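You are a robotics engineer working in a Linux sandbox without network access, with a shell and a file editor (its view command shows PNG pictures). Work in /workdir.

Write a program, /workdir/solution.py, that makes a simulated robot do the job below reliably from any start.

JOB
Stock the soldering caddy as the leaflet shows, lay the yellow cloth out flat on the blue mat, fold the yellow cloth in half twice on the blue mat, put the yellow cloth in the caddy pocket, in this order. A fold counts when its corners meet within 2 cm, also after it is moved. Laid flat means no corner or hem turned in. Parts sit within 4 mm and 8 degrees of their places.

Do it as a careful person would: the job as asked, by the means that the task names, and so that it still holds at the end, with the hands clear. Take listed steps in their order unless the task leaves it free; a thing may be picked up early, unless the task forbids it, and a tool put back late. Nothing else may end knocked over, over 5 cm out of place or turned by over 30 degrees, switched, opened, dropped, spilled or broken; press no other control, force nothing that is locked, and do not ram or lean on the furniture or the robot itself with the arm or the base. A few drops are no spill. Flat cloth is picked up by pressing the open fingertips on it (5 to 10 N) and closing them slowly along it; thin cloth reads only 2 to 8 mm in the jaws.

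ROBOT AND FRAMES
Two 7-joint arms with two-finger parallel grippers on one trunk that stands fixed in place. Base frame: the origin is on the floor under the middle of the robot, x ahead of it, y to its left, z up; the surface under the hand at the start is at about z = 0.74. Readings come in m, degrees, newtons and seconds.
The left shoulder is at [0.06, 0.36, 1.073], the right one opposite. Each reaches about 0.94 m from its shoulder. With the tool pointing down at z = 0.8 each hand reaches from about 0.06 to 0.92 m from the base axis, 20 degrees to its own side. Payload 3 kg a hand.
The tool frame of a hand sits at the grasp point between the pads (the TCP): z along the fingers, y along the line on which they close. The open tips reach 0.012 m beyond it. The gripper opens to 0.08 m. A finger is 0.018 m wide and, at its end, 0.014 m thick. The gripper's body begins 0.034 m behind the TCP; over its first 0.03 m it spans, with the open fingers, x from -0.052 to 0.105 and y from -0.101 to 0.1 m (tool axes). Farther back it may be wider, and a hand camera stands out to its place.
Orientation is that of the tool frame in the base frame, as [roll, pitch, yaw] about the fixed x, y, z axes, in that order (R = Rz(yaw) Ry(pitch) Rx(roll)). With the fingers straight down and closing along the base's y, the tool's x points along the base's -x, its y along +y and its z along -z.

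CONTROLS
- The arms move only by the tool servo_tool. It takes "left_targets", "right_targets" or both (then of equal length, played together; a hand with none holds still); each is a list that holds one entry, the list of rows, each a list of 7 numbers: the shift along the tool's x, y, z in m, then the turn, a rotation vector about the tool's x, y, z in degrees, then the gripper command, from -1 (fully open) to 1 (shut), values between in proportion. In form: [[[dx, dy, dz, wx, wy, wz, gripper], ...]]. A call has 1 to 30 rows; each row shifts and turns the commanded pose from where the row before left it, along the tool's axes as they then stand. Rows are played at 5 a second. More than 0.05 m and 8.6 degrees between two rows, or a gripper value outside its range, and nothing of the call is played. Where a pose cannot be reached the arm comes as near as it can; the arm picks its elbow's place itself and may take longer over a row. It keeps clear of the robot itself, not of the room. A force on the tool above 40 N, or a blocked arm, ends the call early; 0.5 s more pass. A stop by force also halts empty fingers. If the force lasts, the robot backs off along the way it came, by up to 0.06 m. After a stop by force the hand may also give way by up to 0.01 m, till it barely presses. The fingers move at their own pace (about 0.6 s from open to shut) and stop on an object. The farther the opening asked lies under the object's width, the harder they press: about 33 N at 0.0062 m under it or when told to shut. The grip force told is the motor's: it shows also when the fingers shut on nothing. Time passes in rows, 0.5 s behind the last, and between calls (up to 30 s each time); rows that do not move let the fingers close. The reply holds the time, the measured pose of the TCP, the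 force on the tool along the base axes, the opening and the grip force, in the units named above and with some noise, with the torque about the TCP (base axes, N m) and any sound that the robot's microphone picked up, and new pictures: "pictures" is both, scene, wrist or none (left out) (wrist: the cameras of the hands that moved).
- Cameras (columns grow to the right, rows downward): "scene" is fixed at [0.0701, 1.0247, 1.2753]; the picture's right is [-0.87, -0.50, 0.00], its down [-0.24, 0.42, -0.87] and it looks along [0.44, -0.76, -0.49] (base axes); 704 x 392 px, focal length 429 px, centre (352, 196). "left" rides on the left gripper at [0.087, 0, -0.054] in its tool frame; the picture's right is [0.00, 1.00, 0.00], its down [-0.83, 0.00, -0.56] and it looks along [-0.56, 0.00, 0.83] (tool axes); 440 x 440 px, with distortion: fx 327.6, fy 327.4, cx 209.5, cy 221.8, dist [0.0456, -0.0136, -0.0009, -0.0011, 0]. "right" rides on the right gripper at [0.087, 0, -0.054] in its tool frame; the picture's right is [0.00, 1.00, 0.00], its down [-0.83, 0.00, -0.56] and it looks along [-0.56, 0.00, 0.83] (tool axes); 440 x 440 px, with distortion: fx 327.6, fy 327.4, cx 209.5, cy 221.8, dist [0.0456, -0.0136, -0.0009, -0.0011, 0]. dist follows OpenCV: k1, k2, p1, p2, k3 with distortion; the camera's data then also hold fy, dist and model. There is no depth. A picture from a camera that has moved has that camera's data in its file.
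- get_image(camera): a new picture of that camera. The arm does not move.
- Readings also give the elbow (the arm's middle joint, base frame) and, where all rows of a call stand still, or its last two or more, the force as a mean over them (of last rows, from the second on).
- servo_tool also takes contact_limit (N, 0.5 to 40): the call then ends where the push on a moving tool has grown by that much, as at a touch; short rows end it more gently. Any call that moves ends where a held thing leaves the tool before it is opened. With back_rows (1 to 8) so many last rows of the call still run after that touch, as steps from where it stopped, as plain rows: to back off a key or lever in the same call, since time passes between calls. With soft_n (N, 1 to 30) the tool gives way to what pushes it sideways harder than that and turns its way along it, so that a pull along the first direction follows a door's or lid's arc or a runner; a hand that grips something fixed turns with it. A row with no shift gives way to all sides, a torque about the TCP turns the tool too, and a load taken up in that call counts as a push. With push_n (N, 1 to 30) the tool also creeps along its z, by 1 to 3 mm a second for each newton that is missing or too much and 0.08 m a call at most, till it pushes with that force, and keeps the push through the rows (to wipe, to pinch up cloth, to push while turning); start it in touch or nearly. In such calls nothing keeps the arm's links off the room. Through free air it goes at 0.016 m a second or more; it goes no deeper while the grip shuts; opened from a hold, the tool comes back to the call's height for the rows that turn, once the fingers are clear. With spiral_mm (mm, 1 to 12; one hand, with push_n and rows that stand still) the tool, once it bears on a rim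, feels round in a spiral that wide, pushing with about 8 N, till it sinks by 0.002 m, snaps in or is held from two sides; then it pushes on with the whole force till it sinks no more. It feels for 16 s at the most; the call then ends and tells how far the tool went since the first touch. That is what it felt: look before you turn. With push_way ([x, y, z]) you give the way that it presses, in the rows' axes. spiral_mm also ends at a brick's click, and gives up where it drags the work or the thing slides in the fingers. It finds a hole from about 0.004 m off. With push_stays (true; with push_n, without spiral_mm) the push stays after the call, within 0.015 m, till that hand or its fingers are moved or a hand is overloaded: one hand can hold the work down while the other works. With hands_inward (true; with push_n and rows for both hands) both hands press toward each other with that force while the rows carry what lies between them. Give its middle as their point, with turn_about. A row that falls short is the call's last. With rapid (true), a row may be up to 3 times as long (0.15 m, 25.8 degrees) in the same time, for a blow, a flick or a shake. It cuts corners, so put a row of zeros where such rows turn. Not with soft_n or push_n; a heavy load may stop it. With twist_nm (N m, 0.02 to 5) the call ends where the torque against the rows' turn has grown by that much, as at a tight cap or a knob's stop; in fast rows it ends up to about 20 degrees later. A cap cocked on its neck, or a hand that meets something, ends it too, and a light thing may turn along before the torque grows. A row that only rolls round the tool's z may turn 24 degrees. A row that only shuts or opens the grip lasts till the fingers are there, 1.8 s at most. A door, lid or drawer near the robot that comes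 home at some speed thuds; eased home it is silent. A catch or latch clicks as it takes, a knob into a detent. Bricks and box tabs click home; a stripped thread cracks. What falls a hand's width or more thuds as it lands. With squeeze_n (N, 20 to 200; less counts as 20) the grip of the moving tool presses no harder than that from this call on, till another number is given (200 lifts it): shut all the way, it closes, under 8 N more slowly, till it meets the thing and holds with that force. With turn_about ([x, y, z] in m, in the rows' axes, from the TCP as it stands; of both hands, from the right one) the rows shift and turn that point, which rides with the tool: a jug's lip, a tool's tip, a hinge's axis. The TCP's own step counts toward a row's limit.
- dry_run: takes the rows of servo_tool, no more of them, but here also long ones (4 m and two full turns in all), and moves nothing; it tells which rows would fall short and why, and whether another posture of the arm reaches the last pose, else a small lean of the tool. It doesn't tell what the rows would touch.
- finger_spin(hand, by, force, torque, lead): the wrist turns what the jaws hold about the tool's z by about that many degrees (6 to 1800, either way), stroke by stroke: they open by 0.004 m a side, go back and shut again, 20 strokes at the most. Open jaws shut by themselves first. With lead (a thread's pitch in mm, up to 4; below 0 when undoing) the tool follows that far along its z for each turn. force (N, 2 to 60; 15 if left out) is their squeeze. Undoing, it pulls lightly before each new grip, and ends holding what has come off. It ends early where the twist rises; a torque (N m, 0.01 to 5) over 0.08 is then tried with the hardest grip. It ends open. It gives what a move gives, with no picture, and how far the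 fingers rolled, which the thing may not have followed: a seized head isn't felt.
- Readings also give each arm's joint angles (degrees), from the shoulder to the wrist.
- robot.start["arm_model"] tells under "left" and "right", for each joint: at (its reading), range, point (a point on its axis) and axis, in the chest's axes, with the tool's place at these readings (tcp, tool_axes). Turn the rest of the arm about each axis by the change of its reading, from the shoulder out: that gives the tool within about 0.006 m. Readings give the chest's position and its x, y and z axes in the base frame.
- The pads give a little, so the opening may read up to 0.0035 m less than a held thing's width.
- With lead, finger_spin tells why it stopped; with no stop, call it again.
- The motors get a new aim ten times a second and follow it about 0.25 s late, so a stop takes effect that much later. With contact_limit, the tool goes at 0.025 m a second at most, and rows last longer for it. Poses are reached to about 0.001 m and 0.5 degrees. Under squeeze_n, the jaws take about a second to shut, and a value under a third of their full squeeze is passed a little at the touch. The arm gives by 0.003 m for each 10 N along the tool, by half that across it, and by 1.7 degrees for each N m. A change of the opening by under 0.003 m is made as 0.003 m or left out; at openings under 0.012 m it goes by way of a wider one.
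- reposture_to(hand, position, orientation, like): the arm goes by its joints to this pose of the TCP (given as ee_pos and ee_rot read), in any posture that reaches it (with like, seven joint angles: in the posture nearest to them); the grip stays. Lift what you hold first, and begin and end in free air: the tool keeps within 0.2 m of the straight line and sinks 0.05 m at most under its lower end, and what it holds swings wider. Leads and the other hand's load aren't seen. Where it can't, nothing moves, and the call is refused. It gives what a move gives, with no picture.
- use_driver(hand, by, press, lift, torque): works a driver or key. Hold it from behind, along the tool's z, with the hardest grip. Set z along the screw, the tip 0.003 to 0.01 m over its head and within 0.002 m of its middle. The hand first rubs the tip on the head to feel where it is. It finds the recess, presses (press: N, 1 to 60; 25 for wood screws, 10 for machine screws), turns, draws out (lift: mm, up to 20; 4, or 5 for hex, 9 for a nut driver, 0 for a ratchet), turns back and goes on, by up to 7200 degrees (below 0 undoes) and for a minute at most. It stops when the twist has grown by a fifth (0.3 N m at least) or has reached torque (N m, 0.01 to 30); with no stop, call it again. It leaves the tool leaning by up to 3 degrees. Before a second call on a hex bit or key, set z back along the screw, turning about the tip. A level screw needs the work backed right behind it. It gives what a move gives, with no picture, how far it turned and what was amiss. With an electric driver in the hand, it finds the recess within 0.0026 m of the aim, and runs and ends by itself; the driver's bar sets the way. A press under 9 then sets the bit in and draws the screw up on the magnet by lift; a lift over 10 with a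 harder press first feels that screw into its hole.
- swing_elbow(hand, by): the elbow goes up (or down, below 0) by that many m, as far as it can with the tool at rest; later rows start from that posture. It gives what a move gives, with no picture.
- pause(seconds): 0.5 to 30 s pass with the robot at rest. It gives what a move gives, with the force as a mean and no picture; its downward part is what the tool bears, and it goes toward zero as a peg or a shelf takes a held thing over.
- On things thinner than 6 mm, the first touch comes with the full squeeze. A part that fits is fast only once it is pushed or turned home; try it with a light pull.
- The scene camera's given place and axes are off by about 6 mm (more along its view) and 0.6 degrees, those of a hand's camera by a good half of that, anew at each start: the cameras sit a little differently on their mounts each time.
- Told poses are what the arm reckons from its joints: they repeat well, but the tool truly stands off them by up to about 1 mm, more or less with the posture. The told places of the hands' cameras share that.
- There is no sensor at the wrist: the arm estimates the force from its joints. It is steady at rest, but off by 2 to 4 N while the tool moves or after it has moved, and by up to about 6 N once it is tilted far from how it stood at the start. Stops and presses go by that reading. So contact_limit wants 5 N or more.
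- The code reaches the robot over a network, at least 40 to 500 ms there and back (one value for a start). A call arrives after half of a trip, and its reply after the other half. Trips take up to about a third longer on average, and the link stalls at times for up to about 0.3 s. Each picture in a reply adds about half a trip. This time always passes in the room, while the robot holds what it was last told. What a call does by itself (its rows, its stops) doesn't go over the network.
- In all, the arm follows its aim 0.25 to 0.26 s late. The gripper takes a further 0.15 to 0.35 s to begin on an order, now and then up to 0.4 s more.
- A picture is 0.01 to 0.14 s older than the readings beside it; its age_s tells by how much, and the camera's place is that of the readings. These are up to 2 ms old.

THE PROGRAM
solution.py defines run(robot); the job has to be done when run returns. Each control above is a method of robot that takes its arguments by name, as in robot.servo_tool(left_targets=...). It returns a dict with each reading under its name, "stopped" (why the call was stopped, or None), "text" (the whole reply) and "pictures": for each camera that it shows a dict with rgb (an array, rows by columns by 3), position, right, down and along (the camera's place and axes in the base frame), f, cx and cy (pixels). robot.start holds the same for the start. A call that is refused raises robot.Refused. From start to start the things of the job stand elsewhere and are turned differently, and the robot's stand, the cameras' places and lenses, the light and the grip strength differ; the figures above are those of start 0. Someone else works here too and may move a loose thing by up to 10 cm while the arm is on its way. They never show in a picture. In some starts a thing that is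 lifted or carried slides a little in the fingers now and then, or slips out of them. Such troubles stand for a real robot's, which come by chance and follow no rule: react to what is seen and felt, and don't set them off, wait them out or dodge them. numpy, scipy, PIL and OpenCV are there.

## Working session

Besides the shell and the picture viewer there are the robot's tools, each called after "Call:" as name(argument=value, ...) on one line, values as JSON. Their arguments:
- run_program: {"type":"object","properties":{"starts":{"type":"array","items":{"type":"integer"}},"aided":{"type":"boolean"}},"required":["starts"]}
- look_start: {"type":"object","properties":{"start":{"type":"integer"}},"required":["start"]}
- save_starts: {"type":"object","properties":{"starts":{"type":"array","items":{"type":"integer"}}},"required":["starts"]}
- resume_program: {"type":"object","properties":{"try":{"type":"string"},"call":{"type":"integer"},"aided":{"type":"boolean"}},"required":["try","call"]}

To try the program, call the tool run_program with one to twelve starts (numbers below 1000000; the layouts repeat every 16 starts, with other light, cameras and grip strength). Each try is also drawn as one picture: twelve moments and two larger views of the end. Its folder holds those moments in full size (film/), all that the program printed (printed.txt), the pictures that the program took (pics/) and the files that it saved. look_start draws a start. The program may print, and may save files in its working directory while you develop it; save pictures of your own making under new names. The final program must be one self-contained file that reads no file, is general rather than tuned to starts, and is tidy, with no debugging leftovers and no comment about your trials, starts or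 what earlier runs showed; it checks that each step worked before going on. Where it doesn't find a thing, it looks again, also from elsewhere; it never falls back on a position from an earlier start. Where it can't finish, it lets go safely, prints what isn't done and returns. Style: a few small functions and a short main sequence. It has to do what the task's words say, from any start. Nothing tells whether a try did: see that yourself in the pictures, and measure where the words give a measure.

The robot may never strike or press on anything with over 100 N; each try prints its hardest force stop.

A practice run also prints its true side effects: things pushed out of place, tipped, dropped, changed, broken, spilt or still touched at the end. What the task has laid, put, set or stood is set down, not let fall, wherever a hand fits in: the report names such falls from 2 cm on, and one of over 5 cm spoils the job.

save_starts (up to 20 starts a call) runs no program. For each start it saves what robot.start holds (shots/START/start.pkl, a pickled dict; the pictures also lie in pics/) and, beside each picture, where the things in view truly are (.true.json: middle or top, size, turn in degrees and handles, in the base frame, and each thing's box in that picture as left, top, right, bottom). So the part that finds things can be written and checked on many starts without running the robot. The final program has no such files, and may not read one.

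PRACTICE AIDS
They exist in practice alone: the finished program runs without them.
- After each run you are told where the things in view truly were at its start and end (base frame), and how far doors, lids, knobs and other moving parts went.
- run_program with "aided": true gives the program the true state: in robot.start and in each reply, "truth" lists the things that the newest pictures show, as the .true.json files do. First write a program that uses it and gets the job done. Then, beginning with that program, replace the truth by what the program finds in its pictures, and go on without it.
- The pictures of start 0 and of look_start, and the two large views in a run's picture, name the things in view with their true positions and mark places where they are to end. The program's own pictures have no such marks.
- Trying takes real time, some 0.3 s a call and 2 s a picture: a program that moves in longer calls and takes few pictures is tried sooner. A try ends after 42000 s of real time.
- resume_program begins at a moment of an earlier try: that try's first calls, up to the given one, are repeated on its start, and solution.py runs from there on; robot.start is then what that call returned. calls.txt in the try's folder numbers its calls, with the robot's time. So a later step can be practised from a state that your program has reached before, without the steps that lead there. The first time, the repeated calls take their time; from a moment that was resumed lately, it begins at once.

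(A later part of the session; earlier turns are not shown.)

```bash
cd /workdir && python3 ld.py 049 752 753 754 755 756 757 758 759 760 761 762 763 | cut -c1-420
```

```text
== 752
  SPP !forcePSPP !forceSPSPP !forceP !forcePP !forceSP !forcePS !leftP !leftPP~~ H[7,8,5,11][7,9,11,14]@1009  L1:1.3  H[7,9,6,4][7,9,11,6]@1046  L1:0.0  H[7,8,6,4][7,9,11,6]@1086  G18,23,8,10
  P~~~~~P
== 753
  SPPPP !left~~ H[0,2,7,7][-11,1,9,8]@372  G12,20,7,10
  P H[12,14,2,4][14,14,4,1]@445  L1:2.0  H[10,12,2,3][11,13,4,1]@495  L1:2.0  H[10,13,1,2][11,13,3,1]@546  G4,8,13,12
  P H[0,3,8,0][1,1,11,2]@616  H[0,2,9,0][1,1,11,2]@641  L1:2.0  H[0,4,14,0][1,1,16,2]@687  G5,8,14,12
   w2.9/2.5 ONCE [2,8,293,295,297,298] z [13,12,1,8] [4.7,2.2,3.6,-0.2]m[3,4,2,1] 1.016
   !left TWICE [4,7,25,26,29,30] z [4,3,3,1] [0.9,18.7,12.1,10]m[2,7,18,12] 1.078
  SSPP~~ H[0,12,10,2][1,13,14,1]@978  L1:2.0/2.0  H[2,11,2,1][4,11,6,1]@1026  L1:2.0  H[4,8,1,0][6,8,5,1]@1081  G4,2,8,10
   w2.5/2.9 ONCE [3,7,295,295,297,297] z [2,7,1,2] [2.6,2.3,0.8,2.4]m[6,5,1,1] 1.01
   !left !left !left TWICE [4,16,18,43,46,47] z [1,16,1,1] [-12.8,-5.4,6.2,-22.5]m[20,10,2,8] 0.832
   L4:0.0/2.5  TWICE [4,16,19,45,46,47] z [1,13,1,1] [-14.8,-4.4,6.1,-28.8]m[19,11,3,9] 0.818
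   L4:2.0/2.5  TWICE [1,25,26,75,85,85] z [8,1,2,1] [22.4,-42.8,24,-20.4]m[9,16,20,11] 0.868
  SSPP H[1,6,4,8][4,5,5,11]@1426  H[0,6,4,7][4,5,5,11]@1451  G7,18,6,10
  P
== 754
  SPP H[10,0,0,13][12,1,1,17]@214  L1:1.8/1.8  H[6,0,0,0][7,1,1,10]@261  G8,14,6,10
  P H[10,0,0,7][13,1,1,15]@325  L1:1.8  H[10,0,0,5][12,1,1,15]@372  L1:1.8  H[12,0,0,8][13,1,1,14]@420  G4,6,12,12
   w3.2/2.4 ONCE [5,10,294,294,295,296] z [18,13,5,14] [4.8,-1.1,5.4,-2.6]m[3,3,1,1] 1.005
   !force !force ONCE [5,11,291,292,294,294] z [17,13,5,14] [3.7,-1,5.3,-2.2]m[3,2,1,0] 1.001
   !leftSSPP~ H[11,12,0,0][12,14,2,1]@715  L1:7.7  L1:2.4  H[16,7,1,0][14,7,1,1]@785  L1:2.4  H[14,6,2,2][14,7,1,1]@833  G6,16,14,10
  P~~~ H[1,9,10,12][1,1,12,12]@958  L1:1.8/1.8  L1:0.0  H[0,10,3,10][1,1,5,11]@1023  L1:1.8  L1:0.0  H[0,9,4,11][1,1,4,12]@1088  G11,9,11,12
   w3.2/3.8 ONCE [14,15,280,284,292,295] z [1,5,2,14] [2.8,0.6,2.9,0.2]m[3,6,2,0] 1.009
   !force !force ONCE [14,17,275,283,285,292] z [1,5,4,15] [2.2,0,2.6,-0.5]m[3,6,2,1] 0.999
   !force !forceSPP !leftPP~~~ H[10,9,12,6][13,11,14,4]@1462  L1:1.4/2.1  L1:0.0  H[3,4,12,5][5,5,15,6]@1533  L1:2.1  H[3,2,9,5][5,5,11,6]@1579  G13,18,9,10
  P
== 755
  S !leftP !leftPP~~ H[7,0,4,8][9,1,5,8]@320  L1:0.0  H[7,0,4,7][9,1,5,8]@364  G18,14,7,10
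  P~~ H[10,4,9,2][13,5,1,1]@464  L1:2.2  L1:1.9  H[9,2,6,2][11,2,1,1]@537  L1:1.9  H[7,0,5,2][9,1,1,1]@587  G17,12,7,12
  PP~~ H[16,7,6,6][19,4,1,7]@728  L1:1.9  H[8,7,7,6][11,2,1,7]@784  G20,13,8,12
  P !leftSPPP !force !forcePP~~~~ H[18,20,2,12][24,25,1,14]@1190  L1:1.9/1.9  H[18,20,1,4][22,24,1,4]@1239  L1:0.0  H[7,18,0,3][13,24,1,4]@1284  G14,16,18,14
  P~~ H[8,12,2,16][1,10,1,18]@1380  L1:2.2  L1:0.0/2.9  H[0,12,2,9][1,1,1,10]@1462  L1:1.3  H[0,12,2,12][1,1,1,11]@1503  G10,17,12,14
  P !force !leftP
== 756
  PP !force H[21,0,2,3][21,1,3,3]@195  L1:1.9  H[12,1,4,0][13,1,3,1]@257  L1:1.9  H[4,0,2,1][4,1,3,1]@308  G4,4,4,10
   w2.6/1.9 ONCE [4,4,296,297,297,298] z [1,1,2,5] [2,3.1,-1.7,3.1]m[5,4,2,1] 1.008
   TWICE [6,6,8,11,11,15] z [4,3,1,10] [2.7,5.2,2.6,3.5]m[5,7,3,6] 1.033
   L4:3.8/2.4  TWICE [2,4,4,5,5,8] z [4,3,1,8] [1.7,0.8,3.2,0.7]m[4,4,2,5] 1.014
   L4:3.6/2.9  TWICE [2,5,7,19,22,22] z [4,3,1,7] [5.1,6.8,5.4,-0.5]m[6,9,8,4] 1.034
   L4:5.5/2.6  TWICE [5,9,9,12,20,21] z [3,2,1,6] [7.2,4.1,4.8,1.3]m[6,7,6,4] 1.041
   L4:3.1/2.4  TWICE [4,11,12,32,42,42] z [4,3,1,6] [7.1,9.5,5.7,0]m[5,12,6,5] 1.045
   L4:4.8/2.9  POCKET [3,4,6,45,48,48] z [18,17,15,20] [7.9,12.9,5.2,3.3]m[6,10,5,2] 1.07
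  FPPP~ H[15,0,4,6][17,1,1,4]@836  L1:1.9  H[7,0,2,5][8,1,1,5]@888  G11,16,7,10
  P !left H[8,1,3,22][6,1,4,22]@951  L1:1.9  H[8,0,3,10][6,1,4,10]@991  L1:1.7  H[8,2,3,12][6,1,4,11]@1037  G5,9,12,12
   w2.9/2.6 ONCE [4,11,292,295,295,299] z [11,8,3,14] [3.8,2.7,-1.5,2.2]m[6,2,2,0] 1.01
   ONCE [4,12,264,265,267,267] z [9,6,3,13] [-25,-1.7,-26.4,-1.8]m[3,1,2,4] 0.897
  SPP H[4,4,5,12][1,6,6,11]@1282  L1:1.7  H[3,2,6,4][1,6,6,5]@1327  G10,21,6,10
  P
== 757
  SP !left !leftSPP~~ H[4,0,12,2][7,1,12,1]@359  L1:0.0  H[5,6,5,1][7,1,5,1]@402  G20,28,6,10
  P~ H[18,0,7,9][23,4,8,12]@487  L1:2.0/2.0  H[10,2,7,6][15,4,8,6]@536  L1:1.7  H[14,0,7,6][17,4,8,6]@591  G5,5,14,12
  P !left~~~ H[0,3,0,15][1,1,1,15]@709  L1:2.0  H[0,7,1,10][1,1,2,10]@756  L1:2.0  H[0,11,2,8][1,1,2,7]@794  G14,21,11,12
  P !force~P~~ H[8,3,6,9][21,7,1,11]@958  L1:1.7/2.0  H[11,5,8,6][16,7,1,6]@1006  L1:1.7  H[8,4,8,5][15,7,2,5]@1054  G19,14,8,14
  P~~~~ H[3,5,0,9][1,1,1,1]@1180  L1:2.0  H[4,7,0,5][1,1,1,1]@1230  G18,22,7,14
  P~~~~P~~ H[0,2,0,6][1,1,1,2]@1440  G12,16,6,16
  SPPPP~~P
== 758
  SPPPP H[13,10,5,8][14,12,6,10]@294  L1:1.8  L1:1.8  H[8,8,5,6][9,9,6,10]@352  G5,8,8,10
   w2.9/2.6 ONCE [12,16,290,293,295,299] z [13,2,1,17] [3.3,1.8,-0.1,-1.5]m[2,2,1,2] 1.001
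   TWICE [9,10,12,14,15,20] z [1,6,7,20] [3,2,3.4,-1.7]m[5,2,4,3] 1.01
   L4:3.6/2.9  TWICE [6,15,16,21,23,24] z [4,2,2,17] [3.8,2,3.1,-0.4]m[4,4,2,6] 1.016
   L4:3.4/3.1  TWICE [4,15,15,19,23,25] z [4,3,3,17] [3.8,1.2,2.1,0.7]m[5,4,2,4] 1.018
   L4:3.4/2.6  TWICE [3,10,13,14,15,22] z [1,7,8,21] [4,-0.1,1.9,0.8]m[5,2,1,3] 1.015
   L4:6.0/2.9  TWICE [2,10,13,14,15,21] z [1,7,8,21] [4.8,0,1.8,1.4]m[5,2,1,3] 1.02
   L4:6.5/3.1  POCKET [2,10,12,14,14,18] z [15,20,21,33] [8.8,3.5,6.1,4]m[6,2,1,4] 1.07
  FFPP !leftPPP !left H[16,14,4,0][8,16,6,1]@960  L1:1.8  L1:2.6  H[1,7,3,0][4,7,7,1]@1024  G9,20,6,10
  P~ H[0,10,7,0][2,10,9,5]@1102  L1:1.8  H[0,0,8,7][2,1,9,7]@1148  G8,6,8,12
   w2.9/2.6 ONCE [4,7,294,295,296,298] z [1,4,8,1] [2.7,2.3,0.4,-1.2]m[1,5,2,0] 0.998
   TWICE [20,27,30,33,38,39] z [1,1,1,1] [-17,-2.7,4.7,-5.9]m[24,6,7,6] 0.871
   L4:1.8/2.1  !left POCKET [21,31,50,114,115,117] z [1,23,1,1] [-28.1,9.6,-23,26.2]m[12,10,23,20] 0.867
  
== 759
  SSPPPSPP H[2,0,4,5][4,1,4,9]@391  G6,15,5,10
  P H[12,0,2,6][14,2,1,9]@450  L1:1.8  H[11,2,3,4][12,2,1,9]@495  L1:1.8  H[9,2,4,4][9,4,1,9]@542  G5,7,9,12
   w2.4/2.1 ONCE [4,10,295,295,298,298] z [11,8,1,11] [3.7,1.9,0.9,2.3]m[4,3,1,1] 1.01
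   TWICE [6,12,13,16,16,17] z [1,2,4,14] [2,8.5,1.4,0.3]m[6,5,8,7] 1.019
   L4:6.6/3.5  TWICE [4,7,10,11,15,17] z [1,3,9,18] [2.8,2,2.7,1.3]m[5,4,3,3] 1.024
   L4:5.9/3.2  TWICE [5,5,9,10,15,17] z [1,4,9,18] [3.2,1.6,2.2,1.9]m[5,4,3,2] 1.022
   L4:5.3/2.8  TWICE [5,7,9,13,16,19] z [1,4,9,19] [2.5,2.2,2,2.3]m[5,5,3,2] 1.023
   L4:5.9/3.2  TWICE [6,6,9,12,16,19] z [1,4,9,19] [2.9,1.5,2.7,1.9]m[5,3,2,4] 1.022
   L4:6.3/2.8  POCKET [5,6,9,11,16,17] z [15,17,23,32] [5.4,5.5,5,4.5]m[5,3,3,2] 1.063
  FSSPPPP !force !forceP~~ H[3,8,6,0][1,8,4,1]@1169  G7,11,8,10
  P H[8,12,0,10][9,13,1,14]@1228  L1:1.4  L1:1.8  H[8,11,0,7][10,13,1,8]@1296  L1:1.8  L1:1.8  H[5,2,0,6][7,5,1,9]@1369  G8,6,6,12
   !left w2.8/2.1 ONCE [10,12,292,294,297,299] z [10,11,1,1] [6,5.4,-0.3,0.9]m[5,4,2,1] 1.014
   ONCE [6,12,262,262,268,268] z [7,10,1,1] [-24,0.7,-27.6,-1]m[3,3,2,3] 0.897
  
== 760
  SPP !forceP~ H[2,4,0,5][3,5,1,5]@280  G13,24,4,10
  P H[0,14,8,8][1,13,10,13]@342  L1:0.0  H[0,10,8,9][1,13,11,13]@386  L1:1.7  L1:1.7  H[0,10,6,0][1,15,8,1]@452  G6,11,10,12
   !force !force w2.6/2.6 ONCE [7,9,291,292,296,297] z [1,1,8,8] [0.4,1.8,-1.4,2.1]m[2,4,1,2] 0.995
   TWICE [4,7,8,11,14,15] z [8,7,1,10] [3.2,2.2,5.1,1.7]m[7,3,3,6] 1.027
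   L4:3.6/2.6  TWICE [5,6,10,10,11,11] z [7,7,1,10] [4.6,2.9,4.3,1.4]m[6,3,4,4] 1.028
   L4:5.9/3.0  TWICE [6,7,7,10,10,11] z [7,7,1,10] [5,2.6,4.3,0.5]m[7,3,4,4] 1.027
   L4:5.9/3.3  TWICE [2,5,5,10,11,11] z [8,7,1,11] [4.6,0.2,3.4,0.6]m[5,3,2,3] 1.022
   L4:4.0/3.0  TWICE [2,6,7,9,11,15] z [9,7,1,13] [4.1,-0.3,3.2,0.3]m[4,2,2,2] 1.019
   L4:4.0/3.3  POCKET [2,6,7,9,11,14] z [23,21,15,26] [6.2,3.4,5.9,3.5]m[6,3,1,2] 1.056
  FPP~ H[14,5,0,6][13,1,1,9]@928  L1:2.6  H[15,4,0,5][15,1,1,9]@991  L1:2.3  H[16,2,0,6][16,1,1,9]@1041  G10,15,16,10
  PP H[11,2,0,2][11,1,1,5]@1147  L1:0.0  H[8,1,0,2][11,1,1,5]@1193  G13,25,8,12
  P~~ H[2,9,4,4][11,1,7,16]@1297  L1:1.7  H[7,10,2,4][9,1,6,16]@1349  L1:1.7  H[6,9,3,6][7,1,5,16]@1399  G12,10,9,12
   w2.3/4.6 ONCE [19,29,269,282,293,307] z [7,3,5,19] [10.4,1.7,4.4,-6.8]m[14,3,2,5] 1.001
  S
== 761
  SPP !leftSP~~~ H[0,0,16,0][1,1,18,6]@321  L1:1.8  H[0,0,10,0][1,1,13,5]@357  L1:1.8  H[0,0,8,0][1,1,12,5]@397  G6,9,8,10
  P !force H[0,0,10,12][1,1,11,5]@457  L1:2.4  L1:2.4  H[0,0,10,4][1,1,14,5]@516  L1:1.8  H[0,0,12,2][1,1,14,5]@562  G9,16,12,12
  P H[9,2,2,0][13,2,5,2]@620  L1:1.8  H[7,2,2,0][8,2,4,1]@670  G6,13,6,12
  P !left H[10,1,0,4][12,1,1,5]@732  L1:1.8  H[1,2,0,4][3,1,1,5]@781  G3,3,4,14
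   w2.8/3.2 ONCE [3,4,294,294,297,297] z [5,8,6,4] [3.3,0.6,1.6,1.3]m[4,1,1,0] 1.008
   TWICE [4,8,11,13,14,15] z [7,8,1,1] [2.8,7.7,1,3.6]m[6,6,2,5] 1.037
   L4:5.9/12.6  TWICE [1,5,8,9,10,11] z [8,9,1,1] [2.1,4.6,0.5,2.1]m[4,4,2,6] 1.019
   L4:5.3/0.0  TWICE [1,5,8,9,10,11] z [8,9,1,1] [1.7,4.9,1.4,2]m[5,4,2,6] 1.022
   L4:4.9/0.0  TWICE [1,5,8,9,10,11] z [8,9,1,1] [0.6,4.9,1.5,1.7]m[5,4,1,6] 1.015
   L4:4.6/0.0  TWICE [2,5,7,9,9,11] z [7,9,1,1] [-0.9,4.9,1.4,1.8]m[5,4,2,6] 1.009
   L4:4.6/0.0  TWICE [2,5,7,9,9,11] z [7,9,1,1] [-1.8,5,1,1.7]m[5,5,2,5] 1.005
  SPP !forcePSPPSSPP
== 762
  SSPP !force H[14,0,1,14][2,1,1,2]@260  L1:2.2/2.4  H[14,0,2,12][2,1,1,2]@307  L1:2.4/2.2  H[14,0,2,13][2,1,1,2]@356  G12,18,14,10
  P~~ H[8,10,11,2][9,14,12,7]@446  L1:1.6/1.6  H[8,3,7,0][9,5,9,9]@494  G6,11,8,12
   w3.0/2.2 ONCE [11,13,288,289,298,298] z [1,10,12,1] [0.8,1.3,-1.5,1.5]m[3,4,1,1] 0.995
   TWICE [6,9,14,16,20,20] z [7,19,1,6] [3.5,0.8,4.7,1.3]m[4,2,3,7] 1.021
   L4:3.5/3.0  TWICE [5,11,16,16,17,17] z [6,17,1,4] [5.2,0,2.4,1.2]m[6,3,1,3] 1.019
   L4:5.1/4.9  TWICE [3,17,19,21,21,22] z [5,23,4,4] [3.1,-0.1,2.6,-0.4]m[6,4,1,4] 1.009
   L4:4.6/3.0  TWICE [7,14,15,16,18,20] z [5,20,1,7] [3.7,1.9,0.6,0.5]m[6,5,1,3] 1.014
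   L4:3.5/2.7  TWICE [5,16,19,19,20,22] z [9,24,9,10] [4.3,2,2.3,0.4]m[6,4,2,3] 1.018
   L4:5.7/3.0  POCKET [4,11,14,15,16,16] z [20,31,15,20] [9.2,4.6,5.9,4.6]m[6,4,2,4] 1.073
  FPP !forcePPP~ H[10,5,14,12][23,6,16,14]@1101  L1:1.4  L1:1.9/1.9  H[12,5,8,6][16,6,10,8]@1171  L1:0.8  L1:1.9  H[6,5,8,6][8,6,10,8]@1230  G11,13,8,10
  P !force~~ H[4,0,2,8][5,1,1,1]@1312  H[4,0,0,8][5,1,1,1]@1334  G14,19,8,12
  P~~~ H[12,10,10,10][14,3,10,12]@1447  L1:0.8  L1:1.9/1.6  H[6,11,7,5][7,4,12,7]@1514  H[6,10,8,6][7,4,12,7]@1540  G19,24,10,12
  P !force !force
== 763
  SP !leftPP !force !force !forceSPSP !leftP~ H[20,0,7,8][22,1,1,13]@487  L1:1.9  H[3,1,7,8][4,1,1,11]@539  G20,36,8,10
  P !leftSPP !forcePP !force !force~~~~P~~~~ H[5,7,12,0][1,9,8,1]@960  L1:1.5  H[5,7,9,0][1,9,1,1]@1000  L1:1.9  H[6,7,7,0][1,9,1,1]@1044  G20,18,7,12
  P !left~ H[4,6,13,9][5,1,15,12]@1136  L1:1.9  L1:0.0  H[4,5,8,6][5,1,9,11]@1203  G11,14,8,12
  P~~ H[4,8,7,10][6,11,1,1]@1289  L1:2.3  H[5,8,7,12][6,11,1,1]@1328  L1:2.3  H[4,8,7,12][6,11,1,1]@1368  G11,32,12,14
  P H[1,6,16,6][3,8,17,10]@1432  L1:1.9  H[0,5,10,7][4,7,11,10]@1471  L1:1.9  H[2,5,9,7][5,7,10,10]@1513  G5,6,9,14
   w3.0/3.0 ONCE [10,18,281,285,293,298] z [15,6,1,14] [6.1,-1.2,4.2,0.3]m[4,2,1,1] 1.009
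   TWICE [5,17,20,21,25,27] z [29,13,12,6] [6.5,-1,5.8,-2.6]m[3,6,4,5] 1.012
   L4:3.8/3.0  TWICE [6,22,24,25,26,30] z [18,3,3,8] [11.4,0.5,6.5,0.3]m[4,14,8,5] 1.037
   L4:2.3/3.8  TWICE [5,14,61,64,64,68] z [12,10,12,1] [34.2,14,21.4,1.3]m[3,35,17,7] 1.155
  
```

```bash
cd /workdir && cat src/e_shape.py; sed -n 268,283p src/f_cloth.py
```

```text
# ---------------------------------------------------------------- the cloth: its shape

SIDE = 0.295
STEP = 0.002


class Shape:
    """The cloth's outline on the mat as seen from an eye, counterclockwise in even steps, with its tips."""

    def __init__(self, points, eye):
        ring = np.r_[points, points[:1]]
        along = np.r_[0, np.cumsum(norm(np.diff(ring, axis=0)))]
        ring = np.stack([np.interp(np.arange(0, along[-1], STEP), along, c) for c in ring.T], 1)
        area = cv2.contourArea(ring.astype(np.float32), oriented=True)
        self.ring = ndimage.gaussian_filter1d(ring if area > 0 else ring[::-1], 0.7, axis=0, mode="wrap")
        self.area, self.middle, self.eye = abs(area), ring.mean(0), eye
        back, ahead = (np.roll(self.ring, k, 0) - self.ring for k in (12, -12))
        angle = (heading(back.T) - heading(ahead.T)) % 360
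        self.tips = list(np.nonzero((angle == ndimage.minimum_filter1d(angle, 21, mode="wrap")) & (angle < 140))[0])

    def __getitem__(self, index):
        return self.ring[index % len(self.ring)]

    def between(self, i, j):
        return self[np.arange(i, j + np.sign(j - i), np.sign(j - i))]

    def line(self, i, j):
        """A point of the outline between two indices, and the outward normal there."""
        points = self.between(min(i, j), max(i, j))
        half = len(points) // 2
        return points.mean(0), -across(unit(points[-half:].mean(0) - points[:half].mean(0)))

    def waviness(self, i, j):
        points = self.between(i, j)
        return abs((points - points[0]) @ across(unit(points[-1] - points[0]))).max()

    def corner(self, i):
        """Where the hems at a tip would meet, and how much (0 to 1) the tip looks like a flat corner."""
        (a, m), (b, n) = self.line(i - 28, i - 7), self.line(i + 7, i + 28)
        if abs(m @ n) > 0.8:
            return self[i], 0.0
        meet = np.linalg.solve([m, n], [a @ m, b @ n])
        missing = norm(self.between(i - 8, i + 8) - meet).min()
        wavy = sum(self.waviness(i + 2 * s, i + 55 * s) for s in (-1, 1))
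        return meet, np.exp(-(m @ n / 0.33) ** 2 - (missing / 0.012) ** 2 - (wavy / 0.028) ** 2)

    def frame(self, u):
        """The rectangle that the hems lie on: its middle, its direction nearest to u, and its size along and across that."""
        def misfit(x):
            return (abs((self.ring - x[:2]) @ np.c_[toward(x[2]), across(toward(x[2]))]) - x[3:] / 2).max(1)

        angle = nearest(cv2.minAreaRect(np.float32(self.ring * 1000))[2], heading(u), 90)
        x = np.r_[self.middle, angle, np.ptp(self.ring @ np.c_[toward(angle), across(toward(angle))], axis=0) - 0.005]
        for scale in (0.004, 0.0015):
            x = least_squares(misfit, x, loss="cauchy", f_scale=scale, x_scale=[1, 1, 400, 1, 1]).x
        return x[:2], toward(x[2]), x[3:]

    def corners(self, u):
        """Where the hems near each corner would meet, in the order of corners_of."""
        middle, u, size = self.frame(u)
        axes, found = np.c_[u, across(u)], []
        for corner in (corners_of(middle, u, *size) - middle) @ axes:
            inside = (corner - (self.ring - middle) @ axes) * np.sign(corner)
            hems = [inside[(abs(inside[:, 1 - k] - 0.04) < 0.027) & (inside[:, k] < 0.03), k] for k in (0, 1)]
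            found.append(middle + axes @ (corner - np.sign(corner) * [np.percentile(np.r_[hem, 0.03], 30) for hem in hems]))
        return np.array(found)

    def missing(self, corners):
        return np.array([norm(self.ring - corner).min() for corner in corners])

    def ends(self, corners):
        """The points of the outline that lie farthest toward the corners."""
        return self.ring[np.argmax(self.ring @ (corners - self.middle).T, 0)]

    def shortfall(self, corners):
        """How much the shortest hem lacks."""
        return SIDE - norm(self.ends(corners) - np.roll(self.ends(corners), 1, 0)).min()

    def flaw(self):
        """How much (m) a hem or a corner lacks at worst, if the cloth is to lie flat."""
        middle, u, size = self.frame(toward(0))
        missing = self.missing(self.corners(u))
        dent = (size / 2 - abs((self.ring - middle) @ np.c_[u, across(u)])).min(1).max()
        log("  flat?", round(self.area / SIDE ** 2, 3), size, np.round(missing, 3), dent)  #DEV
        return max(*missing, *abs(size - SIDE), 0.75 * dent, (1 - self.area / SIDE ** 2) * 0.22)

    def mismatch(self, u, deep, wide):
        """By how much (m) layers stand out at worst, if the cloth is to be folded to this size; a lack counts for less."""
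        corners = self.corners(u)
        excess = norm(corners - np.roll(corners, -1, 0)) - [deep, wide, deep, wide]
        log("  folded?", (excess * 1000).round(1), "missing", (self.missing(corners) * 1000).round(), round(self.area / deep / wide, 3))  #DEV
        return max(excess.max(), -excess.min() / 3, self.missing(corners).max() / 3, (1 - self.area / deep / wide) / 25)

    def is_folded(self):
        return self.area < 0.6 * SIDE ** 2 and self.area > 0.85 * np.prod(cv2.minAreaRect(np.float32(self.ring))[1])

    def edge(self, start, way):
        """Where the outline lies from a place in the cloth, going one way."""
        ahead = (abs((self.ring - start) @ across(way)) < 0.035) & ((self.ring - start) @ way > 0)
        return start + way * np.percentile((self.ring[ahead] - start) @ way, 40)


def corners_of(middle, u, deep, wide):
    """Near left, far left, far right and near right."""
    return np.array([middle + u * deep / 2 * a + across(u) * wide / 2 * b for a, b in ((-1, 1), (1, 1), (1, -1), (-1, -1))])


def park(rig, bench, hand):
    left_rest = above(np.maximum(bench.corner + [0.18, 0.42], [0.5, 0]), 0.28), tool(-60)
    rig.travel(hand, *(RIGHT_REST if hand == "right" else left_rest))


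def camera_over(middle):
    """The right hand's pose for a look at a place, from as nearly above it as the arm reaches."""
    out = unit(middle - SHOULDER["right"][:2])
    for pitch in range(28, -1, -4):
        pose = camera_at(above(middle - out * 0.37 * np.tan(np.radians(28 - pitch)), 0.37), max(heading(out), 20), pitch)
        if reach_left("right", *pose) > 0.01:
            break
    return pose


def look_at_cloth(rig, bench, middle=None, height=0.002):
    """The cloth's shape, seen from above a place or over the whole free strip, failing that from elsewhere."""
    rig.lift(HANDS, 0.1)
    park(rig, bench, "left")
    wide = [camera_at(above(bench.corner + [0.075, y], 0.47), 0, 10) for y in (-0.2, 0.1, -0.35)]
    for pose in wide if middle is None else [camera_over(middle)] + wide:
        rig.travel("right", *pose)
        view = bench.note(rig.view("right"))
        cl("state" if middle is None else "close")  #DEV
        outlines, _ = cv2.findContours(yellow(view).astype(np.uint8), cv2.RETR_EXTERNAL, cv2.CHAIN_APPROX_NONE)
        if any(cv2.contourArea(outline) > 1500 for outline in outlines):
            return Shape(view.on_level(max(outlines, key=cv2.contourArea)[:, 0], MAT + height)[:, :2], view.at)
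    raise Unfinished("the cloth was not found")


def corner_heights(rig, bench, shape, corners):
    """How high the corners stand: as far up their lines of sight from above as a low view across the cloth shows yellow."""
    ends, ups, heights = shape.ends(corners), np.arange(0, 0.04, 0.0005), np.zeros(4)
    for hand, other, pair in (("left", "right", [2, 3]), ("right", "left", [0, 1])):
        way = unit(corners[pair].mean(0) - shape.middle)
        park(rig, bench, other)
        rig.travel(hand, *in_reach(hand, *camera_at(above(shape.middle - way * 0.13, 0.14), heading(way), -24)))
        view = rig.view(hand)
        keep("low", view, shape, corners, pair)  #DEV
        for i in pair:
            foot = above(ends[i] + unit(shape.middle - ends[i]) * 0.002, 0.002)
            sight = foot + np.outer(ups, (shape.eye - foot) / (shape.eye - foot)[2])
            seen = np.r_[0, ups[sample(yellow(view), view.pixels(sight)) > 0.5], 1]
            heights[i] = seen[np.argmax(np.diff(seen) > 0.004)]
    return heights
        """Lays most of the hanging length along a way, the trailing hem ending at a place."""
        stages = (-0.05, length + 0.012), (-0.01, length - 0.008), (length - 0.02, 0.035)
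        self.move([(hem + way * ahead, height, line) for ahead, height in stages], 0.12)

    def is_flipped(self, way, line):
        """Whether cloth that is laid along a way comes to lie the other side up."""
        return toward(heading(self.grips[0].normal) + line - self.line) @ way < 0

    def let_go(self, way, flipped, wide=BITE + GAP):
        """Opens the fingers so that the cloth between them unrolls along the way; a hem that is turned over is wiped open."""
        if flipped:
            steps = [(0, 0, 0.03), (0, 0, 0.03)] + [(s, 0, 0.03) for s in np.arange(0.014, wide + 0.022, 0.012)]
        else:
            opening = np.linspace(0.02, wide, 5)
            steps = [(s / 2, 0, w) for s, w in zip(np.r_[0, 0, opening], np.r_[opening, wide, wide])]
        steps += [(steps[-1][0], up, steps[-1][2]) for up in (0.02, 0.05)]
```

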